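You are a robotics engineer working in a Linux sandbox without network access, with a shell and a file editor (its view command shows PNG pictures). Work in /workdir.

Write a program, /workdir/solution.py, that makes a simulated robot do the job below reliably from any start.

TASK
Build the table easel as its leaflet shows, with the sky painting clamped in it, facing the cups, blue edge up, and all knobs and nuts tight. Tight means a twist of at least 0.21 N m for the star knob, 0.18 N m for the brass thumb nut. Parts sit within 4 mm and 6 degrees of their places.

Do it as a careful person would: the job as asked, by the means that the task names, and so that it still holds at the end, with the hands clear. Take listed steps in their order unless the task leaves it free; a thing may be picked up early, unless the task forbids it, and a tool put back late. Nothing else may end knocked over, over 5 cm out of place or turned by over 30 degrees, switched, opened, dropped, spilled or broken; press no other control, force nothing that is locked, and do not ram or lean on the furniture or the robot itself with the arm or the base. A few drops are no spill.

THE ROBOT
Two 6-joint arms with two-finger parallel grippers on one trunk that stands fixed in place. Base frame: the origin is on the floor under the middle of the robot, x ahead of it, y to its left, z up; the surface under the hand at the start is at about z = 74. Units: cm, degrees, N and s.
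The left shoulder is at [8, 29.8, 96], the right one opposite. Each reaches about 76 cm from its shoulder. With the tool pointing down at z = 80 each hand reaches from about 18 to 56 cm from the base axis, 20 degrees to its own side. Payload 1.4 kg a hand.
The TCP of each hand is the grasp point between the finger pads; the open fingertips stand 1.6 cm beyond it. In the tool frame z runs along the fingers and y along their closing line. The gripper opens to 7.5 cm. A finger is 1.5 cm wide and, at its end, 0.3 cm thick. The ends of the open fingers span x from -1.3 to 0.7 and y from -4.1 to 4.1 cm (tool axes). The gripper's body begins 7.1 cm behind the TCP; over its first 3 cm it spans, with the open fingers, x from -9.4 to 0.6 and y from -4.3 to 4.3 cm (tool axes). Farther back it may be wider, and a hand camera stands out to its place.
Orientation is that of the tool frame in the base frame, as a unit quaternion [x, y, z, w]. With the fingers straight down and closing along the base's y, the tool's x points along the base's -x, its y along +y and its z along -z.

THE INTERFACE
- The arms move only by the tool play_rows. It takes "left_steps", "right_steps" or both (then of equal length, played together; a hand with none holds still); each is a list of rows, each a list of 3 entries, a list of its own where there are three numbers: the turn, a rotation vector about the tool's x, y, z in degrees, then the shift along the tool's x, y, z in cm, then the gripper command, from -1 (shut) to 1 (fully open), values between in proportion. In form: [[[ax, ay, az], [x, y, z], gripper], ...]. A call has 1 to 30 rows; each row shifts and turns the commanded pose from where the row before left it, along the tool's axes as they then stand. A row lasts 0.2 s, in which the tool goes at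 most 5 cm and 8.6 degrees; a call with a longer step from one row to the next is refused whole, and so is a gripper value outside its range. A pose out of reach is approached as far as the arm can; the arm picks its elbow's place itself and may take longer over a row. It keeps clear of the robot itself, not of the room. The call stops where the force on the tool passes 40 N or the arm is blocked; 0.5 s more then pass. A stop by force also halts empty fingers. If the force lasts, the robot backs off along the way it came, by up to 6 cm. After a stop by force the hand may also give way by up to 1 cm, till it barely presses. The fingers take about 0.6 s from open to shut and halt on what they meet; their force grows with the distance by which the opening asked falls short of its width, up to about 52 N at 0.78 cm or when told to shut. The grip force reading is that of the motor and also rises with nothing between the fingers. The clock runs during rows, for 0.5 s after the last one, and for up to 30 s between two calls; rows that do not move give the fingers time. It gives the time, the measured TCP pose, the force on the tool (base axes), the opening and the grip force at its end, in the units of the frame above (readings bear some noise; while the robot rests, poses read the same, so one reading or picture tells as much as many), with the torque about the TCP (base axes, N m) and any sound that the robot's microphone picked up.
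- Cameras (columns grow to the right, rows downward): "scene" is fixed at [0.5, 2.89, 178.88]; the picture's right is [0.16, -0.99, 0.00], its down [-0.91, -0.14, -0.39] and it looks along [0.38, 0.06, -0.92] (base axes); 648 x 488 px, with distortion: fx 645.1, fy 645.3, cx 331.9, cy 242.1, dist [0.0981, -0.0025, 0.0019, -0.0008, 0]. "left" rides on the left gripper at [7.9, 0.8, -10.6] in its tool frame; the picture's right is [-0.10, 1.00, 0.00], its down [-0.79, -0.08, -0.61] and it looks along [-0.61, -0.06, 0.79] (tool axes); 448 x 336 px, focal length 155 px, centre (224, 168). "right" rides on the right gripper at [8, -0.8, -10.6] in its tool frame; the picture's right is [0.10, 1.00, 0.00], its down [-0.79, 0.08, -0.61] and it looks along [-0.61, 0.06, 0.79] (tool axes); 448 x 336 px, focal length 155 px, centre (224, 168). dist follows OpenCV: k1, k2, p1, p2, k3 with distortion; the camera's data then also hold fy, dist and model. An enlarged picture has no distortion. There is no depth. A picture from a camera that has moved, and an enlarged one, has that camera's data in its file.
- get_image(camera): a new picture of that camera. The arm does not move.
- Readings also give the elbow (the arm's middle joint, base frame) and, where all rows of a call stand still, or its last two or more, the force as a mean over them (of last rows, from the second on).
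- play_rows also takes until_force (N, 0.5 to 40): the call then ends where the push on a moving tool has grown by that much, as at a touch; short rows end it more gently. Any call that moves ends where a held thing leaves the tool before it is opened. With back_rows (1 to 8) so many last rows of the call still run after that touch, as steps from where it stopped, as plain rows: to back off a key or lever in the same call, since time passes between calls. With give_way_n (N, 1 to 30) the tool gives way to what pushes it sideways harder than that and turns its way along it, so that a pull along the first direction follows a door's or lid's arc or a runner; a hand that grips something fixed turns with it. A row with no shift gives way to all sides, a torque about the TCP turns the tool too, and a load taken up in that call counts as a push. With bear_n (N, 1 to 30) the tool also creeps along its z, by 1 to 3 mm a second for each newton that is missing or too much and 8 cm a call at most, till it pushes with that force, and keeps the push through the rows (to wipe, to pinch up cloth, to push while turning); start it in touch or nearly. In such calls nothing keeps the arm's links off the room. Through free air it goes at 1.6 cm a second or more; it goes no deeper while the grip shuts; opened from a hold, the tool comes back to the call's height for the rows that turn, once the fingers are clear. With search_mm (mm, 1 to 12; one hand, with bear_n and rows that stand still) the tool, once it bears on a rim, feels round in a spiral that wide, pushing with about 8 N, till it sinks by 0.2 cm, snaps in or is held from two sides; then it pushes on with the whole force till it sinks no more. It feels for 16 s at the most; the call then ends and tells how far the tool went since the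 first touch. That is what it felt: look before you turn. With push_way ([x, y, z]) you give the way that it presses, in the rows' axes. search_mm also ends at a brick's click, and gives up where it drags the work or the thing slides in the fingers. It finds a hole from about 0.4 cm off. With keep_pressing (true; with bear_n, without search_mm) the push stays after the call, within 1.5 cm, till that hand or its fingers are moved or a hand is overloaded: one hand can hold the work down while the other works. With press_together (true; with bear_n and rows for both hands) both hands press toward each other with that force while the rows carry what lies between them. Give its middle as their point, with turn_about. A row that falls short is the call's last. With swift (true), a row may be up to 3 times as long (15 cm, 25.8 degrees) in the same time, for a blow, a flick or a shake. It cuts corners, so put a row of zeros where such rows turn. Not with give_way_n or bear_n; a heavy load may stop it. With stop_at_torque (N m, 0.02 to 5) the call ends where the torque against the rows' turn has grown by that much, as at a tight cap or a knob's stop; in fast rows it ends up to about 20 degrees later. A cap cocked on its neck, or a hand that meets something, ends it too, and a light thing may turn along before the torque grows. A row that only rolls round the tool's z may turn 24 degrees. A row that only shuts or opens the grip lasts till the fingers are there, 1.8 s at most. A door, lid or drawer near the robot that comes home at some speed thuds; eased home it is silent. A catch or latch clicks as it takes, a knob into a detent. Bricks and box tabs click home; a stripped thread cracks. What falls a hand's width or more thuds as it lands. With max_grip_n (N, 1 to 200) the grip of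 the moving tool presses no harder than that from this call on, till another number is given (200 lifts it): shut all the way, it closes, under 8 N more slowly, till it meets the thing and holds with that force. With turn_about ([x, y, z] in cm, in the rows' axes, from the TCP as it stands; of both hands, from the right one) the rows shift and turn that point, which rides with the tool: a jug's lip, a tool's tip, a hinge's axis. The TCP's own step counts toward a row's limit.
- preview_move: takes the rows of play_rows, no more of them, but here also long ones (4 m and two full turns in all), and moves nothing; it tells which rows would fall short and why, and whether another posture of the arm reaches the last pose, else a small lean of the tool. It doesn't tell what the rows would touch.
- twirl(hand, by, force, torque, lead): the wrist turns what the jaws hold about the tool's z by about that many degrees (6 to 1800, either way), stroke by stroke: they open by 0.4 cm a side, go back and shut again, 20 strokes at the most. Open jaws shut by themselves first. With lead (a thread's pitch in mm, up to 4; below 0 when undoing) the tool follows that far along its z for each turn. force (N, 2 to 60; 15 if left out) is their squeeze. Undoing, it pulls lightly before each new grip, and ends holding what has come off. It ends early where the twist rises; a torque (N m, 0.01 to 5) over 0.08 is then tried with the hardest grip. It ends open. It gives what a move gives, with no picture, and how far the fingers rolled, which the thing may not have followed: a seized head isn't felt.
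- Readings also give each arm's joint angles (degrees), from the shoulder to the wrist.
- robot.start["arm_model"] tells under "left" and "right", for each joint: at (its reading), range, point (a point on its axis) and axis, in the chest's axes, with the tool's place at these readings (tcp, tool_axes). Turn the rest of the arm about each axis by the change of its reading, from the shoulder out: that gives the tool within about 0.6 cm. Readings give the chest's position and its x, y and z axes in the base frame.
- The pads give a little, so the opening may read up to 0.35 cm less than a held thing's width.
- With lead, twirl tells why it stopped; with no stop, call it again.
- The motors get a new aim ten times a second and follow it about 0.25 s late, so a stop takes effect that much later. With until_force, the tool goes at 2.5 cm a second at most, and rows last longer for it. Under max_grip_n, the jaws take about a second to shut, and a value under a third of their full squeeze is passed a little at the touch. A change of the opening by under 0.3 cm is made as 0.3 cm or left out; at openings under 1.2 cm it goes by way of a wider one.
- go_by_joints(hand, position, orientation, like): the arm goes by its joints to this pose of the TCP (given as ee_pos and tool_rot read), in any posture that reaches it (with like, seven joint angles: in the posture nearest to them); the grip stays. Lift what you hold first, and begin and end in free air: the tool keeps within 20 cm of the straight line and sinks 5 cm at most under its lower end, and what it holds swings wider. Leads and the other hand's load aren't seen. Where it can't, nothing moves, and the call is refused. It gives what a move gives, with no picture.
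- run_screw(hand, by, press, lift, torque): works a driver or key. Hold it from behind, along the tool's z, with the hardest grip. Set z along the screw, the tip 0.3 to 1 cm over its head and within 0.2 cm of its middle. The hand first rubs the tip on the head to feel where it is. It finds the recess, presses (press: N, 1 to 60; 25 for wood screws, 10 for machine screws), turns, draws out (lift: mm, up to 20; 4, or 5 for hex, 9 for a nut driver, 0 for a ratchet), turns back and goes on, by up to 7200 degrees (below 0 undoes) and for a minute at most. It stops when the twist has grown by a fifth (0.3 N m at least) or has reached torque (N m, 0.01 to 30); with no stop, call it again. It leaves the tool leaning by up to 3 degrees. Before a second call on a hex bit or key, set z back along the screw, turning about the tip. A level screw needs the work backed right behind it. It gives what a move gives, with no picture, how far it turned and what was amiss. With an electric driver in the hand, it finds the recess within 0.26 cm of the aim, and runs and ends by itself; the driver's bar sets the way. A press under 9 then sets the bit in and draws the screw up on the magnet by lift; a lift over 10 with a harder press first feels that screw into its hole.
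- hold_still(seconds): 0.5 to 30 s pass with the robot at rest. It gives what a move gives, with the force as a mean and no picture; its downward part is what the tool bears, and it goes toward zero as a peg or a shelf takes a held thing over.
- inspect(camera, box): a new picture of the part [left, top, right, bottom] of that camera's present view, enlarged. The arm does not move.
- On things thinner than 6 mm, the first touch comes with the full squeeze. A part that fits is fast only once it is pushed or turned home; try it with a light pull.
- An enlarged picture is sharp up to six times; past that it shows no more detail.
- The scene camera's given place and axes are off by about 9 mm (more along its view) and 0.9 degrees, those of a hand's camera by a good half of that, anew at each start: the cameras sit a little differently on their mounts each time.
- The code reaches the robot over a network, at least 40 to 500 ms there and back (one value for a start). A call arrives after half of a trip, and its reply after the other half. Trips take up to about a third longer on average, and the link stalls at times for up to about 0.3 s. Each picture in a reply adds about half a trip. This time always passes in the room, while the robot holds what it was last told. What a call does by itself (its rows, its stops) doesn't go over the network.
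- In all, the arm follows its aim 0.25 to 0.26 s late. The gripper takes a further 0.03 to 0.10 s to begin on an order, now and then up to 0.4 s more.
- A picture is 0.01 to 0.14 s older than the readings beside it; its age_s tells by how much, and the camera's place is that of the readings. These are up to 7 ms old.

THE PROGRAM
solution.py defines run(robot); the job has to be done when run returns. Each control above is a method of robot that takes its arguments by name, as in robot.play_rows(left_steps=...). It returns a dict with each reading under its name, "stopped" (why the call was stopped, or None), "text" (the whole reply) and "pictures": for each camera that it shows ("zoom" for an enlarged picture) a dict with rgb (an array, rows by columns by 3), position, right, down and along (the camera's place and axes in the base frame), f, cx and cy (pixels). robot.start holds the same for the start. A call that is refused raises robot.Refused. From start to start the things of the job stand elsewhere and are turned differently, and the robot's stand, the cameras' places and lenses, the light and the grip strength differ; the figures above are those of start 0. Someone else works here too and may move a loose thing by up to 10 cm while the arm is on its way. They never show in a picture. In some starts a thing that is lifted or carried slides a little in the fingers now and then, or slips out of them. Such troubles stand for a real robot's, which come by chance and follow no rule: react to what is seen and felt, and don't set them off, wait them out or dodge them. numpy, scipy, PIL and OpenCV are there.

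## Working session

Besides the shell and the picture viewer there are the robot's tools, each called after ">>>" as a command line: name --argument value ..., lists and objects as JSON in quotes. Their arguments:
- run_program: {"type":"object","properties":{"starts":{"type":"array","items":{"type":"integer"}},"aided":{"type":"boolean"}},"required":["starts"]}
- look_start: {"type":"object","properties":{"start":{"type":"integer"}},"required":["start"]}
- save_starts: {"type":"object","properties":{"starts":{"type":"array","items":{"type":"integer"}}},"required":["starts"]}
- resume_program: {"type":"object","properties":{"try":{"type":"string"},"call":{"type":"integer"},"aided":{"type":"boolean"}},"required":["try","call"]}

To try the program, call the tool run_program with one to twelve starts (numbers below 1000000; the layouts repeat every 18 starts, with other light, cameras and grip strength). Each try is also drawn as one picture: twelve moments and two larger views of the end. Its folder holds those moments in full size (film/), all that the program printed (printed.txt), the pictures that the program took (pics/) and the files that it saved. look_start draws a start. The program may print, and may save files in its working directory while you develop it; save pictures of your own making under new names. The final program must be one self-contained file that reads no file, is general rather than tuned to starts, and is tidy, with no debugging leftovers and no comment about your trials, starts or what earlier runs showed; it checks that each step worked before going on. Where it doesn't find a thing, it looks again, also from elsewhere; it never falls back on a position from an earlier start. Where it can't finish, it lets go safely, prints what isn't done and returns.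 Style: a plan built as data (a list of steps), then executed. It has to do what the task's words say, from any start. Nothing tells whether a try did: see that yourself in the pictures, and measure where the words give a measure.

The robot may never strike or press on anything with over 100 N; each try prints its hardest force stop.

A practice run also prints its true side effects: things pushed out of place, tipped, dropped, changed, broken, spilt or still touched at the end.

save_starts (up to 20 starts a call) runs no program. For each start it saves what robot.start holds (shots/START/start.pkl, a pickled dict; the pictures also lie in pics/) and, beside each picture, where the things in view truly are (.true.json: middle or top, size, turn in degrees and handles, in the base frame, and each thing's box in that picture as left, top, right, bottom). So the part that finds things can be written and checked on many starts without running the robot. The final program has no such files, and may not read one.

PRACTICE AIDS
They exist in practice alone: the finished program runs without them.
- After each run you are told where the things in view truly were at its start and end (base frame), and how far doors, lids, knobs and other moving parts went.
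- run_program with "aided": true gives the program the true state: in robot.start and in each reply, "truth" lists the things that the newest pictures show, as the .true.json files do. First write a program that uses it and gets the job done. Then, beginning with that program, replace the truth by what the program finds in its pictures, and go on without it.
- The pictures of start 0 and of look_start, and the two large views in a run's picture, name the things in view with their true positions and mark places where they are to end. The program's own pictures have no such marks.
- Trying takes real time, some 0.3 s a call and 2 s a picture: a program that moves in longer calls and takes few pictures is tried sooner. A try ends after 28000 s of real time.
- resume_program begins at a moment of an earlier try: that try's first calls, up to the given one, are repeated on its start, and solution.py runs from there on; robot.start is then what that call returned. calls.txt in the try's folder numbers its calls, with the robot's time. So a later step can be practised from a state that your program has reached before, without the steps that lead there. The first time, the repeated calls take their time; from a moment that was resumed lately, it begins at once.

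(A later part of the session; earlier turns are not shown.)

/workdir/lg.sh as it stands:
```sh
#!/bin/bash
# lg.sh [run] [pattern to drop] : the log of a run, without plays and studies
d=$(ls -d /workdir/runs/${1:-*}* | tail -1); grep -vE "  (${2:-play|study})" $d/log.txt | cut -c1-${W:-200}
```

View /workdir/tmp/a.png

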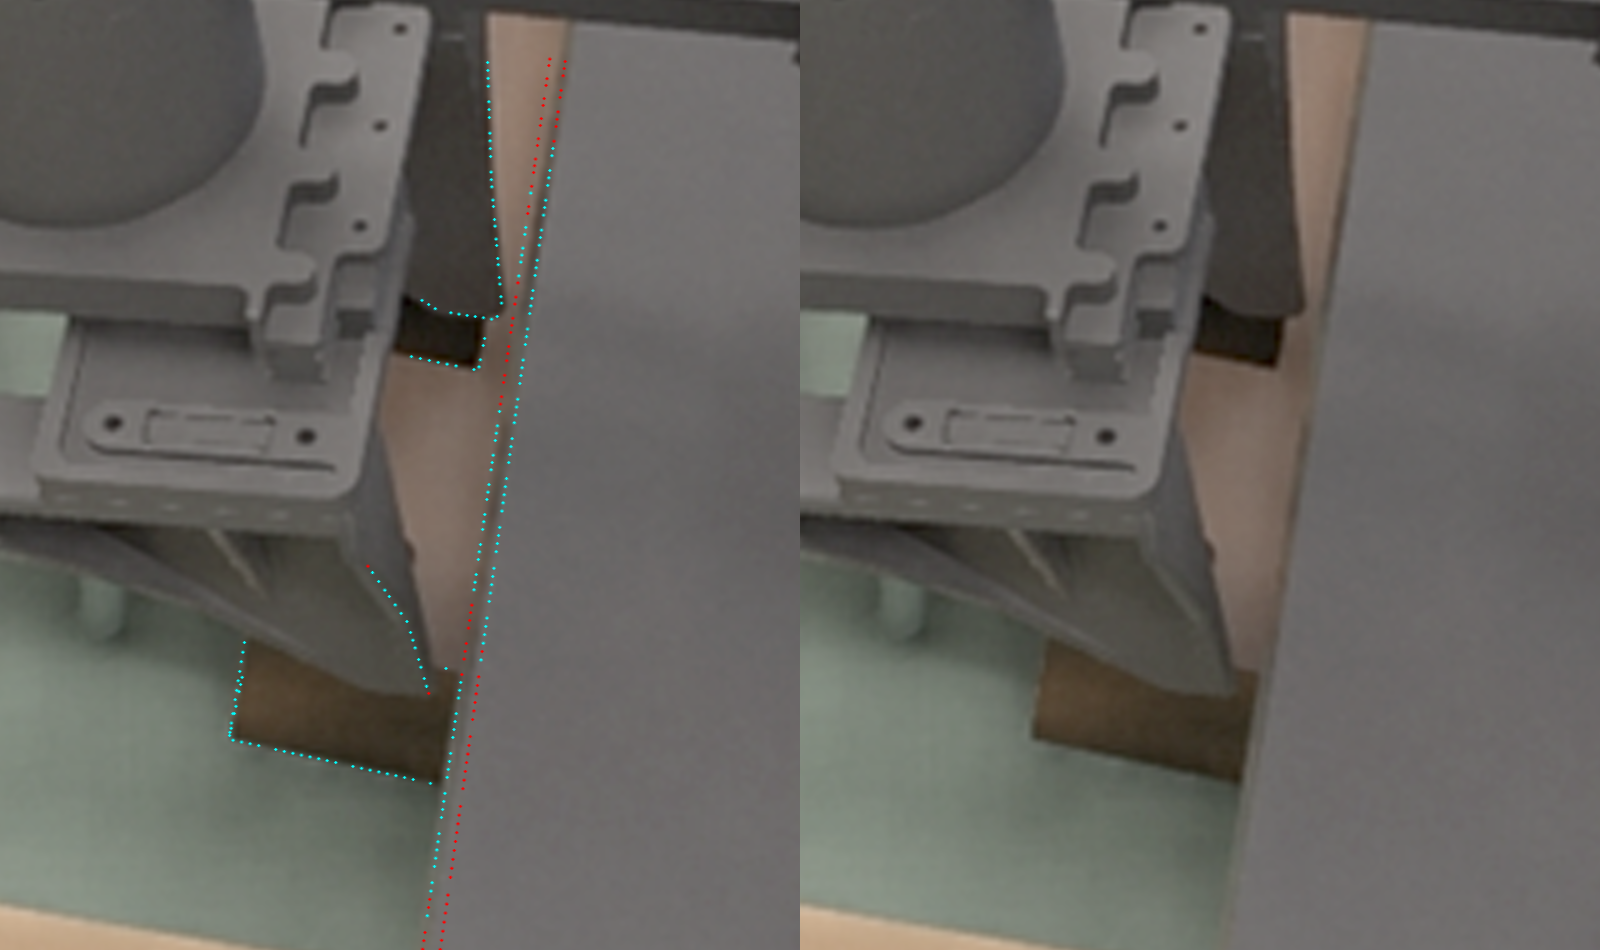

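```bash
cd /workdir && for s in 60 62; do echo == $s; W=230 ./lg.sh 035_start$s | sed -n '/STEP 2/,$p' | grep -v align; done
```

```text
== 60
 168 #67 STEP 2 mount right upright cpu 57 real 192
 168 #67 choose upright 1.4 left 2
 189 #77 lifted [ 0.02 -0.09 -0.07] [-0.4 -0.2  0. ]
 198 #79 watch 0.88 [47.15 -2.31 91.24] [ -96.7 -126.   -21.4] [ 1.55 -6.67 24.04]
 204 #84 seen 5.01 [-0.21 -0.26  5.01] [0.  0.3 0.1] [40.64 11.59 74.  ] [  0.    0.  -88.5]
 212 #89 seen 3.99 [-0.05  0.01  3.99] [-0.   0.1  0. ] [40.62 11.6  74.  ] [  0.    0.  -88.5]
 215 #93 step 3.7 read [0.15 0.06 3.68] [ 0.2 -0.1  0.1] seen [0.03 0.06 3.66] [ 0.1 -0.   0.2] [0.2, 0.9, -2.5]
 218 #97 step 3.35 read [0.18 0.16 3.55] [ 0.7 -0.7  0.2] seen [0.35 0.07 3.64] [ 0.9 -0.8  0.2] [-0.2, 0.0, 2.4]
 222 #98 entry [0. 0.] 2.8 3.6051482883766397 [0.51 0.44 3.61] [ 1.6 -1.6  0.7]
 222 #101 seen 3.65 [0.5  0.45 3.65] [ 1.6 -1.7  0.7] [40.67 11.62 74.  ] [  0.    0.  -88.6]
 233 #108 seen 3.92 [-0.   -0.02  3.92] [-0.2  0.2 -0.1] [40.66 11.62 74.  ] [  0.    0.  -88.6]
 237 #112 step 3.7 read [-0.09 -0.    3.71] [-0.1 -0.1  0.3] seen [-0.09 -0.02  3.7 ] [-0.1  0.   0.2] [2.2, -1.9, -1.2]
 240 #116 step 3.35 read [-0.01  0.16  3.54] [ 0.4 -0.2  0.3] seen [0.02 0.1  3.57] [ 0.3 -0.4 -0. ] [-3.2, 1.6, -0.2]
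 244 #117 entry [0. 0.] 2.8 3.586766579700196 [0.36 0.67 3.59] [ 1.8 -1.6  0.7]
 244 #120 seen 3.63 [0.36 0.64 3.63] [ 1.9 -1.6  0.6] [40.7  11.63 74.  ] [  0.   0. -88.]
 250 #125 seen 3.84 [-0.    0.05  3.84] [-0. -0. -0.] [40.69 11.65 74.  ] [  0.   0. -88.]
 256 #130 seen 4.02 [ 0.1  -0.1   4.02] [-0.1 -0.2  0.1] [40.7  11.63 74.  ] [  0.   0. -88.]
 267 #137 step 3.7 read [0.07 0.06 3.78] [ 0.  -0.1  0.1] seen [-0.03  0.01  3.72] [0.  0.1 0.1] [0.8, -0.5, 0.2]
 271 #141 step 3.35 read [0.05 0.1  3.56] [ 0.3 -0.4  0.2] seen [0.1  0.21 3.63] [ 0.5 -0.6  0.7] [-1.8, 1.3, -0.2]
 275 #142 entry [-0.   -0.11] 2.8 3.5914332845729007 [0.46 0.54 3.59] [ 1.4 -1.2  0.5]
 275 #145 seen 3.64 [0.49 0.52 3.64] [ 1.4 -1.3  0.5] [40.67 11.61 74.  ] [  0.    0.  -88.5]
 280 #150 seen 3.82 [-0.09  0.01  3.82] [-0.3  0.4  0.1] [40.67 11.6  74.  ] [  0.    0.  -88.5]
 284 #154 seen 4.04 [0.14 0.04 4.04] [ 0.2 -0.4 -0.1] [40.68 11.61 74.  ] [  0.    0.  -88.5]
 295 #161 step 3.7 read [ 0.01 -0.02  3.64] [-0.  -0.1  0.1] seen [-0.07 -0.09  3.63] [-0.2 -0.1  0.1] [-0.8, 0.9, -2.4]
 299 #165 step 3.35 read [0.29 0.2  3.69] [ 0.5 -0.7  0.1] seen [0.29 0.26 3.75] [ 0.5 -0.8  0. ] [-1.6, 2.4, 2.2]
 303 #166 entry [0.   0.11] 2.8 3.7265362018996484 [0.41 0.6  3.73] [ 1.8 -1.5  0.5]
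 303 #169 seen 3.77 [0.43 0.54 3.77] [ 1.9 -1.5  0.9] [40.77 11.63 74.  ] [  0.    0.  -88.7]
 308 #174 seen 3.92 [-0.   -0.01  3.92] [-0.   0.  -0.2] [40.7  11.63 74.  ] [  0.    0.  -88.6]
 312 #178 step 3.7 read [0.09 0.06 3.75] [ 0.1 -0.1 -0. ] seen [0.09 0.06 3.76] [ 0.2 -0.1 -0.1] [-1.0, 1.3, -1.5]
 315 #182 step 3.35 read [0.21 0.29 3.72] [ 0.6 -0.8  0.4] seen [0.37 0.23 3.75] [ 0.6 -1.   0.2] [-1.4, 1.1, 2.2]
 319 #183 entry [ 0.1  -0.06] 2.8 3.7463723976796217 [0.58 0.76 3.75] [ 1.8 -2.1  0.7]
 319 #186 seen 3.76 [0.52 0.83 3.76] [ 1.9 -2.1  0.7] [40.69 11.62 74.  ] [  0.    0.  -88.5]
 328 #192 seen 3.9 [-0.04 -0.    3.9 ] [-0.1  0.1  0.1] [40.68 11.63 74.  ] [  0.    0.  -88.5]
 331 #196 step 3.7 read [0.02 0.01 3.78] [ 0.2 -0.3 -0. ] seen [ 0.02 -0.    3.77] [ 0.2 -0.3 -0.1] [-1.2, -0.9, 2.1]
 334 #200 step 3.35 read [ 0.03 -0.05  3.43] [-0.1 -0.1  0.1] seen [-0.01 -0.04  3.37] [-0.1 -0.1 -0.1] [-0.2, 1.3, -1.5]
 339 #201 entry [-0.1   0.05] 2.8 2.9102084472030185 [0.1  0.05 2.91] [ 0.1 -0.2  0. ]
 339 #204 seen 2.87 [ 0.06 -0.04  2.87] [ 0.1 -0.2 -0.2] [40.72 11.62 74.  ] [  0.    0.  -88.3]
 346 #205 down 1.8 [ 0.12 -0.07  1.8 ] [-0.1 -0.  -0.3]
 346 #208 seen 1.8 [0.02 0.01 1.8 ] [-0.2 -0.  -0.3] [40.69 11.62 74.  ] [  0.    0.  -88.2]
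 350 #212 seated right upright [0.01 0.01 0.  ] [-0.2 -0.  -0.4] (np.float64(0.9523809523809523), 252) [([39.9, 11.4, 77.5], -89.0, 0), ([37.3, 28.6, 74.9], -91.0, 90), ([43.8, 6.4, 89.1], -88.0, 0)]
 350 #213 hole (np.float64(0.9411764705882353), 17)
 350 #213 STEP 3 mount left upright cpu 72 real 395
 350 #213 choose upright 2.9 left 1
 383 #225 lifted [-0.04 -0.12 -0.05] [-0.3  0.2  0.1]
 389 #226 watch 1.44 [ 42.14  -3.23 100.22] [-20.9 158.8   3.7] [-12.26 -23.07  27.59]
 395 #231 seen 4.95 [-0.19 -0.19  4.95] [-0.7  0.2 -0.8] [40.73 11.5  74.  ] [  0.    0.  -87.8]
 406 #237 seen 3.92 [ 0.14 -0.01  3.92] [ 0.1 -0.1 -0.1] [40.72 11.51 74.  ] [  0.    0.  -87.8]
 412 #242 seen 3.98 [-0.02  0.04  3.98] [-0.1  0.2 -0.2] [40.72 11.5  74.  ] [  0.    0.  -87.8]
 416 #246 step 3.7 read [0.01 0.02 3.67] [0.1 0.1 0.2] seen [-0.01  0.04  3.62] [0.  0.1 0.2] [-0.9, -0.5, -2.0]
 420 #250 step 3.35 read [0.15 0.27 3.57] [ 0.8 -0.7  0.2] seen [0.27 0.24 3.64] [ 1.  -0.7  0.1] [-0.2, 0.8, -0.5]
 424 #251 entry [0. 0.] 2.8 3.5832531170219255 [0.4  0.6  3.58] [ 1.6 -1.1  0.5]
 424 #254 seen 3.66 [0.39 0.62 3.66] [ 1.6 -1.2  0.5] [40.71 11.52 74.  ] [  0.    0.  -87.8]
 430 #259 seen 3.96 [-0.03  0.03  3.96] [ 0.1 -0.1  0.1] [40.72 11.53 74.  ] [  0.    0.  -87.7]
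 434 #263 step 3.7 read [ 0.09 -0.1   3.64] [-0.1  0.2 -0.2] seen [ 0.07 -0.07  3.63] [-0.2  0.2 -0.2] [-0.9, 0.5, -1.3]
 437 #267 step 3.35 read [0.18 0.25 3.62] [ 0.7 -0.3 -0.1] seen [0.21 0.25 3.64] [ 0.8 -0.4  0.1] [-0.4, -0.4, -0.6]
 442 #268 entry [0. 0.] 2.8 3.593114670636538 [0.42 0.62 3.59] [ 1.7 -1.1  0.3]
 442 #271 seen 3.66 [0.4  0.64 3.66] [ 1.7 -1.2  0.3] [40.71 11.53 74.  ] [  0.    0.  -87.7]
 453 #278 seen 3.95 [-0.12 -0.01  3.95] [-0.   0.1 -0.1] [40.71 11.53 74.  ] [  0.    0.  -87.7]
 462 #284 seen 3.91 [ 0.08 -0.03  3.91] [-0.2  0.1 -0.3] [40.71 11.53 74.  ] [  0.    0.  -87.7]
 466 #288 step 3.7 read [0.13 0.   3.8 ] [ 0.1 -0.1 -0.1] seen [ 0.16 -0.    3.82] [ 0.  -0.1 -0.1] [-3.0, 0.6, 1.1]
 469 #292 step 3.35 read [0.13 0.18 3.66] [ 0.3 -0.2  0.2] seen [0.1  0.2  3.64] [ 0.4 -0.2  0.2] [-1.2, 0.5, -1.3]
 474 #293 entry [-0.   -0.11] 2.8 3.5672848323358863 [0.51 0.67 3.57] [ 1.7 -1.   0.3]
 474 #296 seen 3.66 [0.41 0.73 3.66] [ 1.7 -1.1  0.5] [40.7  11.55 74.  ] [  0.    0.  -87.7]
 485 #303 seen 3.95 [ 0.02 -0.09  3.95] [-0.1 -0.1 -0.4] [40.7  11.55 74.  ] [  0.    0.  -87.7]
 488 #307 step 3.7 read [-0.05 -0.01  3.67] [-0.2  0.1  0. ] seen [ 0.04 -0.03  3.69] [-0.2  0.  -0. ] [-2.0, 1.3, 1.3]
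 492 #311 step 3.35 read [-0.02  0.01  3.27] [-0.2  0.1 -0.1] seen [-0.08 -0.1   3.23] [-0.2  0.1  0.3] [-1.5, 0.2, -1.8]
 496 #312 entry [0.   0.11] 2.8 2.6967843791919677 [-0.05 -0.05  2.7 ] [-0.1  0.1  0.2]
 496 #315 seen 2.73 [-0.06 -0.09  2.73] [-0.   0.1  0.1] [40.79 11.57 74.  ] [  0.    0.  -88.1]
 503 #316 down 1.8 [-0.   -0.01  1.7 ] [-0.1  0.2 -0.4]
 503 #319 seen 1.64 [-0.11  0.02  1.64] [-0.3  0.2 -0.2] [40.77 11.62 74.  ] [  0.    0.  -88.2]
 508 #323 seated left upright [-0.02 -0.01  0.01] [ 0.1 -0.5 -0.3] (np.float64(0.7627551020408163), 392) [([39.9, 11.4, 77.5], -89.0, 0), ([43.6, 16.4, 89.1], -89.0, 0), ([43.8, 6.4, 89.1], -89.0, 0)]
 508 #324 hole (np.float64(1.0), 17)
 508 #324 STEP 4 mount left cup cpu 89 real 552
 508 #324 choose cup 1.2 left 0
 549 #343 lifted [ 0.2  -0.03  0.08] [-0.4 -0.3 -0. ]
 555 #344 watch 0.97 [31.32 -1.92 95.08] [-157.2   65.1   27.7] [  2.55 -27.55  26.05]
 563 #350 seen 2.66 [-0.33 -0.06  2.66] [-0.2  0.4 -0.1] [40.67 11.51 74.  ] [  0.    0.  -88.6]
 572 #355 seen 1.41 [0.07 0.06 1.41] [ 0.3 -0.1 -0. ] [40.66 11.51 74.  ] [  0.    0.  -88.5]
 576 #356 entry [0. 0.] 0.19999999999999996 0.1918105749509067 [0.02 0.01 0.19] [-0.1  0.2  0. ]
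 576 #359 seen 0.22 [0.05 0.01 0.22] [-0.1  0.1 -0. ] [40.65 11.51 74.  ] [  0.    0.  -88.5]
 579 #360 down -0.2 [0.17 0.02 0.06] [-0.1 -0.7 -0.1]
 579 #363 seen 0.1 [ 0.14 -0.01  0.1 ] [-0.  -0.5 -0.1] [40.67 11.51 74.  ] [  0.    0.  -88.5]
 585 #368 seated left cup [0.08 0.05 0.05] [0.6 0.8 0. ] (np.float64(0.7576923076923077), 260) [([39.9, 11.4, 77.5], -89.0, 0), ([35.8, 18.3, 76.7], 161.0, 0), ([39.2, -26.2, 75.7], 37.0, 0)]
 585 #368 STEP 5 mount right cup cpu 96 real 612
 585 #368 choose cup 0.9 right 0
 612 #381 lifted [ 0.03  0.04 -0.08] [ 0.4 -0.6  0. ]
 620 #383 watch 1.39 [27.35 14.18 84.35] [  96.7 -126.    21.4] [-11.04   7.7   21.07]
 626 #388 seen 2.39 [ 0.   -0.31  2.39] [-0.6  0.  -0.2] [40.68 11.6  74.  ] [  0.    0.  -88.5]
 630 #392 seen 1.38 [ 0.07 -0.18  1.38] [ 0.   0.1 -0. ] [40.67 11.62 74.  ] [  0.    0.  -88.5]
 640 #398 seen 1.45 [0.07 0.06 1.45] [ 0.1 -0.1 -0.2] [40.67 11.64 74.  ] [  0.    0.  -88.5]
 652 #402 entry [0. 0.] 0.19999999999999996 0.15416626805405542 [0.01 0.01 0.15] [ 0.1 -0.2 -0. ]
 652 #405 seen 0.16 [0.04 0.01 0.16] [-0.1  0.3 -0.1] [40.68 11.64 74.  ] [  0.    0.  -88.5]
 657 #410 seated right cup [ 0.02 -0.    0.08] [-0.   0.2  0. ] (np.float64(0.8255813953488372), 172) [([39.9, 11.4, 77.5], -89.0, 0), ([35.8, 18.3, 76.7], 161.0, 0), ([36.1, 4.3, 76.7], 23.0, 0)]
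 657 #410 STEP 6 stand_clear  cpu 103 real 671
 675 #413 END cpu 104 real 679
== 62
 182 #74 STEP 2 mount right upright cpu 49 real 200
 182 #74 choose upright 4.4 left 6
 200 #83 lifted [-0.01 -0.15 -0.08] [-0.5 -0.1  0.9]
 208 #84 watch 1.27 [46.61 -2.78 94.89] [-20.9 158.8   3.7] [ -9.84 -19.    22.43]
 214 #89 seen 4.95 [-0.54 -0.31  4.95] [-0.3  0.2  0.1] [41.45 16.46 74.  ] [  0.    0.  -85.1]
 219 #93 seen 4.92 [0.01 0.03 4.92] [-0.4  0.2  0. ] [41.44 16.46 74.  ] [  0.    0.  -85.1]
 228 #99 seen 4.0 [-0.11 -0.06  4.  ] [-0.1 -0.1 -0.1] [41.43 16.47 74.  ] [  0.   0. -85.]
 231 #103 seen 4.1 [0.01 0.06 4.1 ] [0.  0.2 0. ] [41.43 16.46 74.  ] [  0.   0. -85.]
 243 #110 step 3.7 read [-0.11  0.01  3.68] [0.  0.  0.1] seen [-0.07 -0.05  3.88] [ 0.1  0.1 -0.2] [0.4, -0.4, -3.8]
 246 #114 step 3.35 read [ 0.   -0.13  3.39] [ 0.1 -0.1  0. ] seen [-0.04 -0.07  3.36] [ 0.3 -0.1  0.2] [0.2, 1.6, -0.8]
 250 #115 entry [0. 0.] 2.8 2.85042285395032 [ 0.   -0.1   2.85] [ 0.3 -0.2  0.2]
 250 #118 seen 2.93 [-0.07 -0.    2.93] [ 0.2 -0.3  0.1] [41.36 16.48 74.  ] [  0.   0. -85.]
 257 #119 down 1.8 [ 0.14 -0.    1.82] [-0.  -0.6 -0.4]
 257 #122 seen 1.88 [-0.04 -0.01  1.88] [ 0.1 -0.3 -0.2] [41.43 16.38 74.  ] [  0.    0.  -85.2]
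 262 #126 seated right upright [0.   0.01 0.03] [-0.1 -0.1 -0.8] (np.float64(0.9361233480176211), 454) [([42.3, 16.6, 77.5], -85.0, 0), ([46.7, 32.9, 74.9], -92.0, 90), ([46.5, 11.9, 89.1], -85.0, 0)]
 262 #127 hole (np.float64(1.0), 17)
 262 #127 STEP 3 mount left upright cpu 54 real 282
 262 #127 shift upright left 3 [27.05 26.4  74.9 ] [ -15.7 -119.3  119.3]
 299 #141 lifted [-0.04 -0.1   0.01] [-0.5  0.1  1. ]
 324 #151 choose upright 1.5 left 0
 338 #160 lifted [-0.03 -0.06  0.02] [-0.1  0.1  0.6]
 349 #162 watch 1.63 [34.28  3.97 98.29] [ -78.7 -136.3  -17.5] [-13.31 -15.7   31.95]
 356 #167 seen 4.91 [-0.23 -0.48  4.91] [-0.7  0.5  0.6] [41.45 16.39 74.  ] [  0.    0.  -85.4]
 366 #173 seen 4.21 [-0.02  0.25  4.21] [ 0.3 -0.2  0.1] [41.45 16.4  74.  ] [  0.    0.  -85.4]
 370 #177 seen 3.92 [ 0.07 -0.06  3.92] [-0.1  0.  -0.1] [41.45 16.4  74.  ] [  0.    0.  -85.4]
 373 #181 step 3.7 read [-0.02  0.09  3.76] [-0.1 -0.1 -0. ] seen [0.01 0.07 3.73] [-0.2 -0.  -0.1] [0.7, 0.0, -2.5]
 376 #185 step 3.35 read [-0.02  0.08  3.4 ] [-0.  -0.  -0.1] seen [0.02 0.06 3.46] [ 0.  -0.  -0.2] [-0.6, -0.7, -2.0]
 381 #186 entry [0. 0.] 2.8 2.688211061085141 [-0.05  0.04  2.69] [ 0.2 -0.   0.3]
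 381 #189 seen 2.73 [-0.04  0.16  2.73] [ 0.1 -0.1  0. ] [41.34 16.43 74.  ] [  0.   0. -85.]
 388 #190 down 1.8 [0.1  0.2  1.89] [ 0.4 -0.3 -0.2]
 388 #193 seen 1.98 [-0.05  0.09  1.98] [ 0.5 -0.2  0.7] [41.38 16.37 74.  ] [  0.    0.  -85.7]
 392 #197 seated left upright [0.01 0.02 0.  ] [-0.4 -0.3  0.3] (np.float64(0.9357541899441341), 358) [([42.3, 16.6, 77.5], -85.0, 0), ([45.7, 21.8, 89.1], -86.0, 0), ([46.5, 11.9, 89.1], -86.0, 0)]
 392 #198 hole (np.float64(1.0), 17)
 392 #198 STEP 4 mount left cup cpu 61 real 393
 392 #198 choose cup 0.7 left 0
 424 #213 lifted [-0.02 -0.01  0.24] [-0.1 -0.7 -0. ]
 434 #215 watch 1.11 [30.21  2.99 95.23] [-157.2   65.1   27.7] [  2.59 -27.24  26.36]
 442 #221 seen 2.84 [-0.34 -0.14  2.84] [-0.4  0.6 -0. ] [41.38 16.46 74.  ] [  0.    0.  -85.5]
 449 #226 seen 2.2 [0.1  0.12 2.2 ] [-0.1 -0.4  0.3] [41.37 16.43 74.  ] [  0.    0.  -85.5]
 459 #232 seen 1.35 [ 0.08 -0.11  1.35] [ 0.1  0.  -0.2] [41.37 16.43 74.  ] [  0.    0.  -85.5]
 468 #238 seen 1.33 [-0.12 -0.1   1.33] [ 0.1  0.2 -0.2] [41.38 16.45 74.  ] [  0.    0.  -85.5]
 480 #242 entry [0. 0.] 0.19999999999999996 0.2855402457803961 [0.01 0.05 0.29] [-0.   0.1  0.1]
 480 #245 seen 0.31 [-0.03  0.05  0.31] [-0.1  1.1  0. ] [41.37 16.45 74.  ] [  0.    0.  -85.5]
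 484 #246 down -0.2 [ 0.05  0.06 -0.01] [ 0.  -0.1  0.1]
 484 #249 seen 0.1 [0.07 0.05 0.1 ] [ 0.  -0.1  0.2] [41.39 16.45 74.  ] [  0.    0.  -85.5]
 488 #254 seated left cup [ 0.03 -0.    0.08] [-0.7 -0.6  0. ] (np.float64(0.8401639344262295), 244) [([42.3, 16.6, 77.5], -85.0, 0), ([31.9, -22.8, 75.7], -101.0, 0), ([37.8, 23.2, 76.7], -59.0, 0)]
 488 #254 STEP 5 mount right cup cpu 68 real 471
 488 #254 choose cup 0.9 left 0
 532 #273 lifted [-0.25 -0.02  0.03] [ 0.1  0.1 -0. ]
 538 #274 watch 1.31 [32.05 -3.17 83.76] [ -78.7 -136.3  -17.5] [ -8.76 -10.33  21.01]
 545 #279 seen 2.44 [-0.12 -0.04  2.44] [-0.1 -0.1  0.2] [41.36 16.45 74.  ] [  0.    0.  -85.5]
 555 #285 seen 1.42 [-0.07 -0.05  1.42] [0.2 0.2 0.1] [41.35 16.46 74.  ] [  0.    0.  -85.5]
 565 #291 seen 1.36 [0.15 0.09 1.36] [ 0.1 -0.1 -0.1] [41.37 16.46 74.  ] [  0.    0.  -85.5]
 577 #295 entry [0. 0.] 0.19999999999999996 0.3335445561633747 [0.02 0.12 0.33] [-0.1 -0.3  0.1]
 577 #298 seen 0.37 [0.02 0.07 0.37] [-0.1  0.  -0.1] [41.37 16.46 74.  ] [  0.    0.  -85.4]
 580 #299 down -0.2 [0.13 0.05 0.04] [-0.1 -0.4 -0.1]
 580 #302 seen 0.09 [ 0.1  -0.01  0.09] [-0.2 -0.6 -0.2] [41.38 16.47 74.  ] [  0.    0.  -85.4]
 585 #307 seated right cup [ 0.07 -0.01  0.11] [0.1 0.1 0. ] (np.float64(0.9336734693877551), 196) [([42.3, 16.6, 77.5], -85.0, 0), ([39.0, 9.3, 76.7], -38.0, 0), ([37.8, 23.2, 76.7], -59.0, 0)]
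 585 #307 STEP 6 stand_clear  cpu 73 real 543
 601 #310 END cpu 74 real 550
```

```bash
cd /workdir && cat src/l_build.py src/z_run.py
```

```text
# ---------------------------------------------------------------- putting the easel together

# A seat: the part's pose in the base's axes, the way out, how far out the part first meets its mate, how far it is
# pushed at the first try, how far out it stays till it is screwed down, and the uprights that it hangs on.
Seat = collections.namedtuple("Seat", "kind pose way depth bite rest posts")
FOOT = BOARD + BEAM - SOCKET
PEG_Z = FOOT + CROSS_HOLE
LEDGE_Z = PEG_Z + 0.7
CANVAS_Z = LEDGE_Z + LEDGE
CLAMP_Z = CANVAS_Z + 12.3
RAIL_Z = FOOT + POST_TOP
TIP_Z = FOOT + POST_TIP
SEATS = {"foot beam": Seat("beam", shift(0, STUD_Y, BOARD), Z, STUD_TOP - BOARD, 0.8, 0, ()),
         "ledge": Seat("ledge", shift(0, STUD_Y - LEDGE_Y, LEDGE_Z), Z, TIP_Z - LEDGE_Z, 3.6, 0, (-1, 1)),
         "painting": Seat("painting", shift(0, STUD_Y - 1.85, CANVAS_Z), Z, 1.8, 0.8, 0, (-1, 1)),
         "top clamp": Seat("clamp", shift(0, STUD_Y - CLAMP_Y, CLAMP_Z), Z, TIP_Z - CLAMP_Z, 4.0, 0, (-1, 1)),
         "head rail": Seat("rail", shift(0, STUD_Y, RAIL_Z), Z, TIP_Z - RAIL_Z, 0.8, 0, (-1, 1))}
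for hand, sign in (("left", -1), ("right", 1)):
    SEATS |= {hand + " knob": Seat("knob", shift(sign * STUD_X, STUD_Y, BOARD + BEAM), Z, STUD_TOP - BOARD - BEAM, 0.95, 0.75, ()),
              hand + " upright": Seat("upright", shift(sign * POST_X, STUD_Y, FOOT), Z, SOCKET, 0.8, 0, ()),
              hand + " peg": Seat("peg", shift(sign * POST_X, STUD_Y + PEG_SHANK - 0.9, PEG_Z) @ turn(X, 90), -Y, PEG_SHANK, 0.8, 0, (sign,)),
              hand + " nut": Seat("nut", shift(sign * POST_X, STUD_Y, RAIL_Z + 1.2), Z, TIP_Z - RAIL_Z - 1.2, 0.6, 0.6, (sign,)),
              hand + " cup": Seat("cup", shift(sign * WELL_X, WELL_Y, BOARD - WELL_DEPTH), Z, WELL_DEPTH, 0.8, 0, ())}
TRIALS = np.array([(0, 0), (0, 0)] + [(r * math.cos(a), r * math.sin(a)) for r, first in ((0.11, 0), (0.2, 30))
                                      for a in np.radians(first + np.array([270, 90, 330, 150, 210, 30]))])
MOUTH = {"knob": 3.0, "nut": 2.5, "peg": 2.5, "upright": 3.0, "cup": 3.5}
WIGGLES = {"peg": (0.25, 0.15, 0), "upright": (0.08, 0.08, 3.0)}
SINKS = {"upright": 2.0}
WATCHED = ("upright", "peg", "cup")
PRESS = {"ledge": [(x, -2.3, 3.97) for x in (0, -3, 3)], "clamp": [(0, CLAMP_Y, 2.3)], "cup": [apply(T, (2.1, 0, 3.4)) for T in ROUND[::2]]}
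HOPELESS = 80.0
SWAYING = ("upright", "peg", "ledge", "painting", "clamp", "rail", "nut")


def way_in(seat, base):
    """The offsets through which a part comes to its seat."""
    return np.array([shift(*(base[:3, :3] @ seat.way * out)) for out in np.linspace(seat.depth + 1.2, seat.rest, 3 + int(seat.depth / 5))])


class Builder(Carrier):
    """Sets the parts into their seats."""

    def __init__(self, robot):
        super().__init__(robot)
        self.posts, self.seated = {}, {}

    def site(self, seat, out=0.0):
        """Where the seat's part belongs when it is this far out of its seat, going by how the uprights truly stand."""
        T = shift(*(seat.way * out)) @ seat.pose
        height = min(T[2, 3] - FOOT, POST_TIP)
        posts = [(k, self.posts[k]) for k in seat.posts if k in self.posts]
        if posts:
            off = np.array([apply(post.local, (0, 0, height)) - (k * POST_X, STUD_Y, FOOT + height) for k, post in posts])
            yaw = math.degrees((off[1, 1] - off[0, 1]) / (2 * POST_X)) if len(off) == 2 else wrap(heading(posts[0][1].local), 180)
            T = shift(*off.mean(0)) @ turn(Z, yaw, (np.mean(seat.posts) * POST_X, STUD_Y, 0)) @ T
        return self.base.T @ T

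    def out_of(self, seat, part):
        return float((inv(self.base.T)[:3, :3] @ (part.T - self.site(seat))[:3, 3]) @ seat.way)

    def puts(self, seat, obstacles):
        return options(self.arms, seat.kind, self.site(seat), way_in(seat, self.base.T), obstacles)

    def jolt(self, size=1.0):
        """The easel may have slid, and its uprights swayed with all that they bear, under a touch."""
        self.doubt.widen(self.base, size * LYING * (1.5, 0.4, 0.4))
        sway, size = {}, min(size, 1)
        for thing in self.seated.values():
            if thing.kind in SWAYING:
                height, post = thing.local[2, 3] - FOOT, thing.kind == "upright"
                sway[thing] = size * math.radians(0.7) * np.array([(1, 0), (0, post), (0, 0), (0, height), (-height, 0), (0, 0)])
                own = play((0.5, 0.5, 0.3)) * (0.3 if "top clamp" in self.seated else 1) if post else play((0.6, 0.3, 0.2), 0.03)
                self.doubt.widen(thing, size * own)
        self.doubt.widen_together(sway)

    # -- making room

    def fitting(self, seats):
        """For each seat, the tool poses of each grasp (in the base's axes) with which the hand has room on the easel."""
        ghosts, fits = [ghost(thing.kind, inv(self.base.T) @ thing.T) for thing in self.things if self.base in thing.chain()], []
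        for seat in seats:
            handling, fit = HANDLING[seat.kind], {}
            for held in handling.grasps:
                points, pad = self.arms[0].outline(held.opening)
                runs = way_in(seat, np.eye(4)) @ seat.pose @ handling.turns[:, None] @ held.pose
                fit[held] = runs[[clearance(np.vstack([apply(T, points) for T in run]), ghosts, np.tile(pad, len(run)), -0.6) > 0
                                  for run in runs]][:, [0, -1]]
            fits.append({held: runs for held, runs in fit.items() if len(runs)})
            ghosts.append(ghost(seat.kind, seat.pose))
        return fits

    def plan_place(self, seats):
        """The pick and put that stand the easel best for the work that is left, and the loose parts in the way there."""
        parts = {kind: iter(self.loose(kind)) for kind in HANDLING}
        parts = [next(parts[seat.kind]) for seat in seats]
        picks = [self.picks(part, parts + self.fixtures) for part in parts]
        here, holds = self.base.T, self.picks(self.base, self.fixed_things())
        spots = np.array([on_table(x, y, yaw) for x in range(32, 45, 2) for y in range(-8, 27, 2) for yaw in range(-130, -49, 10)])
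        spots = np.r_[[here], spots[self.free_spots(self.base, spots, self.fixtures, 1.5)]]
        crowd = np.array([~self.free_spots(self.base, spots, [part], 1.5) for part in parts]).T & (np.arange(len(spots)) > 0)[:, None]
        moves = 5 + crowd @ [RELAY[part.kind] + 30 * (not found) for part, found in zip(parts, picks)]
        totals = moves + 2 * np.min([np.full(len(spots), np.inf)] + [ease(*key, "base", spots, LIFT)[:, 0] for key in holds], 0)
        totals[0] = moves[0] = 0
        far = 1.5 * np.maximum(0, spots[:, 0, 3] - 41)
        totals, moves = totals + far, moves + far

        def fetching(seat, key, found, ghosts=()):
            free = key in found and (not ghosts or found[key].room(ghosts) > 0.5)
            handed_over = seat.kind in ("ledge", "upright") and not any(arm is key[0] for arm, _ in found)
            return key[1].cost + min(found[key].cost if free else math.inf, RELAY[seat.kind] + 20 * handed_over)

        for seat, found, fit in zip(seats, picks, self.fitting(seats)):
            totals += np.min([np.full(len(spots), HOPELESS)] + [fetching(seat, (arm, held), found) + strain(arm, spots[:, None, None] @ runs).min(1)
                                                                for arm in self.arms for held, runs in fit.items()], 0)
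        best = (math.inf, (None, None), [])
        for _ in range(25):
            k = totals.argmin()
            if totals[k] > best[0] - 3:
                break
            blockers = list(itertools.compress(parts, crowd[k]))
            others = [part for part in parts if part not in blockers]
            cost, *move = best_pair(holds, options(self.arms, "base", spots[k], LIFT, others + self.fixtures)) if k else (0, None, None)
            cost += moves[k]
            ghosts = [ghost(thing.kind, spots[k] @ inv(here) @ thing.T) for thing in self.things if self.base in thing.chain()]
            each = []
            for seat, part, found in zip(seats, parts, picks):
                if cost < best[0]:
                    others = [other for other in others if other is not part]
                    puts = options(self.arms, seat.kind, spots[k] @ seat.pose, way_in(seat, spots[k]), others + ghosts + self.fixtures)
                    each.append(min([HOPELESS] + [put.cost + fetching(seat, key, found, ghosts) for key, put in puts.items()]))
                    cost += each[-1]
                    ghosts.append(ghost(seat.kind, spots[k] @ seat.pose))
            note("place", fmt(spots[k]), round(totals[k], 1), round(cost, 1), np.round(each, 1), [part.kind for part in blockers])
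            if cost < best[0] and all(self.plan_stow(part, move, spots[k])[0] for part in blockers):
                best = (cost, move, blockers)
            totals[np.r_[k == 0, np.abs(spots[1:] - spots[k])[:, :2].max(1) @ (10, 0, 0, 1) < 3]] = np.inf
        return best[1:]

    def face_easel(self, names):
        """Stand the easel where the hands can get at these seats."""
        move, blockers = self.plan_place([SEATS[name] for name in names])
        for part in blockers:
            pick, put = self.plan_stow(part, move, move[1].pose)
            if pick is None:
                raise Trouble("the %s can't be moved out of the easel's way" % part.kind)
            self.shift_part(part, pick, put)
        if move[0]:
            self.shift_part(self.base, *move)

    def lay_ready(self, names):
        """Lay out afresh those parts that could not go straight from where they lie into these seats."""
        parts, ghosts, used, spared = {kind: iter(self.loose(kind)) for kind in HANDLING}, [], [], []
        for seat in (SEATS[name] for name in names):
            part = next(parts[seat.kind])
            then = self.fixed_things(used + [part]) + ghosts
            puts = self.puts(seat, then)
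            if not self.picks(part, self.fixed_things()):
                self.free_up(part)
            direct = best_pair(self.picks(part, then), puts)[0]
            if direct > RELAY[seat.kind]:
                cost, pick, put = self.plan_relay(part, puts, self.fixed_things(), then, spared)
                note("relay", seat.kind, round(direct, 1), round(cost, 1))
                if cost + RELAY[seat.kind] - 2 < direct:
                    self.shift_part(part, pick, put)
            spared += [option for option in best_pair(self.picks(part, then), puts)[1:] if option and option.room([]) > 1.5]
            ghosts.append(ghost(seat.kind, self.site(seat)))
            used.append(part)

    def fetch(self, seat):
        """Take hold of a part in a way that will serve at the seat; returns the hold that it is to have there."""
        for _ in range(6):
            parts = [arm.load for arm in self.arms if arm.load] or self.loose(seat.kind)
            now, puts = self.fixed_things(), {part: self.puts(seat, self.fixed_things([part])) for part in parts}
            cost, pick, put, part = min((best_pair(self.picks(part, now), puts[part]) + (part,) for part in parts), key=lambda item: item[0])
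            if pick:
                note("choose", seat.kind, round(cost, 1), pick.arm.side, HANDLING[seat.kind].grasps.index(pick.grasp))
                self.pick(part, pick)
                return put
            _, pick, put, part = min((self.plan_relay(part, puts[part], now, now) + (part,) for part in parts), key=lambda item: item[0])
            if pick:
                self.shift_part(part, pick, put)
            elif puts[part] and not self.picks(part, now):
                self.free_up(part)
            elif not self.make_way(part, self.site(seat)[:3, 3], lambda others: best_pair(self.picks(part, others), self.puts(seat, others))[1:]):
                break
        raise Trouble("no hand can bring the %s to its seat" % seat.kind)

    # -- fitting

    def insert(self, arm, seat, spin):
        """Bring the held part to its seat, find the way in and push it on till it may be let go."""
        part, wiggle = arm.load, WIGGLES.get(seat.kind)

        def goal(out):
            return self.site(seat, out) @ shift(*trial) @ spin

        def look(jolt=0.0):
            self.jolt(jolt)
            self.doubt.widen(part, jolt * play((0, 6 if seat.kind == "cup" else 1, 0), 0.02))
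            mouth = box_corners(*both(MOUTH.get(seat.kind, 4.0), self.site(seat, seat.depth)[:3, 3]))
            near = seat.kind in MOUTH and self.other(arm).watching
            self.look(arm, mouth if seat.kind in MOUTH else None, self.base, afar=mouth if near else np.r_[mouth, reach_of(part, 1.5)])
            note("seen", round(self.out_of(seat, part), 2), fmt(inv(goal(0)) @ part.T), fmt(self.base.T))
            return self.out_of(seat, part)

        def enter():
            self.close_in(arm, lambda: goal(seat.depth + 0.35) @ inv(part.local), look, 0.1)
            self.feed(arm, goal, seat.depth + 0.35, inside, *((26, wiggle) if wiggle else (10 + int(3 * seat.bite),)))
            note("entry", trial, inside, self.out_of(seat, part), fmt(inv(goal(0)) @ part.T))
            return look(1.0) < max(inside, seat.rest) + (0.45 if wiggle else 0.3)

        def back_out(far):
            far = max(0, seat.depth + far - self.out_of(seat, part))
            self.glide(arm, shift(*(self.base.T[:3, :3] @ seat.way * far)) @ arm.tool.T, 0.6)

        trial, inside = TRIALS[0], seat.depth - seat.bite
        self.travel(arm, goal(seat.depth + 1.2) @ inv(part.local))
        self.doubt.widen(part, IN_HAND)
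        if seat.kind in WATCHED:
            self.watch(arm, self.site(seat, seat.depth)[:3, 3])
        look(0.3)
        try:
            if gap_between(part.T, goal(seat.depth + 1.2))[0] > 0.6:
                self.close_in(arm, lambda: goal(seat.depth + 1.2) @ inv(part.local), look, 0.3, 1)
            for trial in TRIALS:
                if enter():
                    break
                back_out(0.6)
                if not self.other(arm).watching:
                    self.watch(arm, self.site(seat, seat.depth)[:3, 3])
            else:
                raise Trouble("the %s does not go in" % part.kind)
        except Trouble:
            if arm.load:
                back_out(1.5)
            raise
        trial, out, stalls = TRIALS[0], self.out_of(seat, part), 0
        seen, last = out, SINKS.get(seat.kind, seat.rest)
        while out > last + 0.2 and stalls < (8 if seat.kind == "peg" else 3):
            stop = out - 1.3 if out > last + 1.6 else last - 0.2
            self.feed(arm, goal, out, stop, *((24, np.multiply(0.7, wiggle)) if wiggle else (8,)))
            note("down", round(stop, 2), fmt(inv(goal(0)) @ part.T))
            stalled = self.out_of(seat, part) > max(stop, last) + 0.45
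            out, stalls = stop, stalls + (stalled or stop < last)
            if stalled or stop < last or stop < seen - 5 or seat.kind == "peg":
                out = seen = look(0.5)
                if stop < last and out < last + {"peg": 0.2, "clamp": 0.95, "upright": 0.5}.get(seat.kind, 0.35):
                    break

    def mount(self, name):
        """Fetch a part and leave it in the named seat."""
        seat = SEATS[name]
        if name not in self.seated:
            put = self.fetch(seat)
            arm, part = put.arm, put.arm.load
            spin = min(HANDLING[seat.kind].turns, key=lambda T: gap_between(self.site(seat) @ T, put.pose)[1])
            self.insert(arm, seat, spin)
            if seat.kind == "upright":
                self.release(arm, self.base, self.site(seat) @ spin, play(1, 0.03))
                self.posts[np.sign(seat.pose[0, 3])] = part
            else:
                tilts = (4, 4, 0) if seat.kind == "cup" else (1.2, 0.5, 0.5)
                self.release(arm, self.base, self.site(seat, self.out_of(seat, part)) @ spin, play(tilts, (0.08, 0.08, 0.2)))
            self.jolt(0.5)
            self.seated[name] = part
            self.withdraw(arm)
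            shares = self.look(arm, close_up(part), self.base, afar=reach_of(part, 3))
            note("seated", name, fmt(inv(self.site(seat) @ spin) @ part.T), shares.get(part), truths(self, seat.kind))
            if seat.kind == "upright" and not self.bottomed(arm, part):
                self.poke(part, [(0, 0, POST_TIP)], Z, 0.15)
        self.snug(seat, self.seated[name])

    def bottomed(self, arm, post):
        """Whether an upright's cross hole shows where it is when the foot stands on the socket's bottom."""
        hole = Body("hole", CROSS_RINGS, np.eye(4), post)
        share = self.supports([self.shoot(arm, reach_of(hole, 2))], [hole])[hole]
        note("hole", share)
        return share[0] > 0.35

    def poke(self, part, points, side, far):
        """Push a part on the easel at one of these points from the given side of the base; returns the arm that did it."""
        normal = self.base.T[:3, :3] @ side
        touch = best_touch(self.arms, apply(part.T, points), normal, [-far * normal], part, self.fixed_things([part]))
        if touch is None:
            raise Trouble("no finger can get at the %s" % part.kind)
        self.touch(part, touch, normal, [-far * normal])
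        return touch.arm

    def snug(self, seat, part):
        """See that a part which has been let go sits at the bottom of its seat, and coax it there if it doesn't."""
        points = np.array(PRESS.get(seat.kind, [(0, 0, part.shape.corners[:, 2].max())]))
        for trial in range(6):
            proud = (apply(inv(self.site(seat, seat.rest)) @ part.T, points) - points)[:, 2]
            if proud.max() < 0.27:
                return
            if seat.kind == "clamp" and trial % 3 != 2:
                arm = self.poke(self.seated["painting"], [(x, -0.9, z) for z in (9.5, 8) for x in (0, -4, 4)], -Y, 0.9 + 0.15 * trial)
            else:
                arm = self.poke(part, points[proud > 0.8 * proud.max()], seat.way, proud.max() + 0.15)
            self.doubt.widen(part, np.c_[0.3 * np.r_[0, 0, 0, seat.way], play((4, 4, 0)) * (seat.kind == "cup")])
            self.jolt()
            self.look(arm, close_up(part), self.base)
            note("snug", round(self.out_of(seat, part), 2), truths(self, seat.kind))
        raise Trouble("the %s does not sit in its place" % part.kind)

    # -- screwing down

    def best_stroke(self, seat, part):
        """The arm, grasp and range of turn that serve best for turning a knob or nut on its stud."""
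        best, obstacles, angles = (0, None), self.fixed_things([part]), np.arange(0, 360, 10)
        for arm, held in itertools.product(self.arms, HANDLING[part.kind].grasps):
            tools = np.array([[self.site(seat, out) @ turn(Z, angle) @ held.pose for out in (seat.rest + 2.2, 0.1)] for angle in angles])
            free = np.isfinite(strain(arm, tools))
            for k in np.flatnonzero(free):
                qs = np.array([arm.joints_for(T, 1) for T in tools[k]])
                free[k] = np.all(slack(qs) > (2, 7)) and arm.room(qs, held.opening, obstacles) > 0.1
            for first in range(len(angles)):
                n = len(list(itertools.takewhile(bool, np.roll(free, -first))))
                span = min(10 * (n - 1), 170)
                worth = span / (1 + 0.15 * held.cost) + n / 10
                if span >= 30 and worth > best[0]:
                    middle = angles[first] + 5 * (n - 1)
                    best = (worth, (arm, held, middle + span / 2, middle - span / 2))
        if best[1] is None:
            raise Trouble("no hand can turn the %s" % part.kind)
        return best[1]

    def swing(self, arm, seat, G, outs, angles, degrees, **options):
        """Swing the tool, which is at G in a part's axes, about the seat's stud; tells whether it was stopped."""
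        steps = np.linspace(0, 1, 2 + int(abs(angles[1] - angles[0]) / 10))
        aims = [self.reading_for(arm, self.site(seat, np.interp(s, (0, 0.15, 1), outs)) @ turn(Z, np.interp(s, (0, 1), angles)) @ G)
                for s in steps]
        return self.play(arm, paced([arm.aim] + aims, 3.0, degrees), swift=degrees > 8, **options)

    def tighten(self, name):
        """Screw a knob or nut down, stroke by stroke, till the twist has stopped the hand twice running."""
        seat, part = SEATS[name], self.seated[name]
        arm, held, start, end = self.best_stroke(seat, part)
        note("stroke", arm.side, fmt(held.pose), start, end)

        def ready(up=0.0):
            return self.site(seat, self.out_of(seat, part) + up) @ turn(Z, start) @ held.pose

        self.spread(arm, held.opening)
        self.travel(arm, ready(2.0))
        self.look(arm, reach_of(part, 2), self.base)
        self.close_in(arm, ready, lambda: self.look(arm, reach_of(part, 3), self.base, False), 0.15, 1)
        stops, turned = 0, 0.0
        for _ in range(int(3600 / (start - end)) + 6):
            out, before = self.out_of(seat, part), heading(self.base.T)
            near = out < 0.2 or turned > 1650
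            self.clasp(arm, part, held)
            press, drop = (0.3 if near else 0.0), (start - end) / 3200
            stopped = self.swing(arm, seat, held.pose, (out, out - press, out - press - drop), (start, end),
                                 3.0 if stops else 5.0 if near else 13.0, stop_at_torque=TWIST[seat.kind] + 0.1 * (not near))
            reached = end + wrap(heading(inv(self.site(seat)) @ part.T) - end - 120) + 120
            turned += start - reached
            out = max(0.0, out - (start - reached) / 3200)
            self.release(arm, self.base, self.site(seat, out), play(0, (0.02, 0.02, 0.06)))
            self.jolt(0.4)
            self.swing(arm, seat, held.pose, (out, out, out), (reached, start), 18.0)
            self.look(arm, reach_of(part, 3), self.base, False)
            dragged = wrap(before - heading(self.base.T))
            note("turned", round(turned), round(start - reached), "out %.2f" % self.out_of(seat, part), "dragged %.1f" % dragged,
                 stopped and stopped[:70], fmt(inv(ready()) @ arm.tool.T), fmt(self.base.T))
            low = self.out_of(seat, part) < 0.25
            if low and (dragged > 5 or stopped and stops and start - reached < 35):
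                note("tight", name, truths(self, seat.kind))
                return self.withdraw(arm)
            stops = stops + 1 if stopped and low else 0
            if gap_between(arm.tool.T, ready())[0] > 0.15:
                self.settle(arm, ready(), close=0.15)
        self.withdraw(arm)
        raise Trouble("the %s does not get tight" % name)

    # -- ending

    def stand_clear(self):
        for arm in self.arms:
            self.park(arm)


TWIST = {"knob": 0.27, "nut": 0.25}


# ---------------------------------------------------------------- the plan

UPPER_WORKS = ["right upright", "left upright", "right peg", "left peg", "ledge", "painting", "top clamp", "head rail",
               "left nut", "right nut", "left cup", "right cup"]
PLAN = [
    ("survey",),
    ("mount", "foot beam"),
    ("mount", "left knob"), ("tighten", "left knob"),
    ("mount", "right knob"), ("tighten", "right knob"),
    ("face_easel", UPPER_WORKS), ("lay_ready", UPPER_WORKS),
    ("mount", "right upright"), ("mount", "left upright"),
    ("mount", "right peg"), ("mount", "left peg"),
    ("mount", "ledge"),
    ("mount", "painting"),
    ("mount", "top clamp"),
    ("mount", "head rail"),
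    ("mount", "left nut"), ("tighten", "left nut"),
    ("mount", "right nut"), ("tighten", "right nut"),
    ("mount", "left cup"), ("mount", "right cup"),
    ("stand_clear",),
]
TRIES = 5


def attempt(builder, step):
    """Carry out one step of the plan, with some new tries; returns what kept it from being done, if anything."""
    trouble = None
    for _ in range(TRIES):
        try:
            if isinstance(trouble, Lost):
                builder.find_again(trouble.body)
            getattr(builder, step[0])(*step[1:])
            return None
        except (Trouble, builder.robot.Refused) as error:
            trouble = error
            note("TROUBLE", step[0], error)
    return trouble


def run(robot):
    builder = begin(robot)
    for k, step in enumerate(PLAN):
        if not checkpoint(builder, k, step):
            continue
        trouble = attempt(builder, step)
        if trouble:
            print("Not done:", step, trouble)
            return
    print("done")
```

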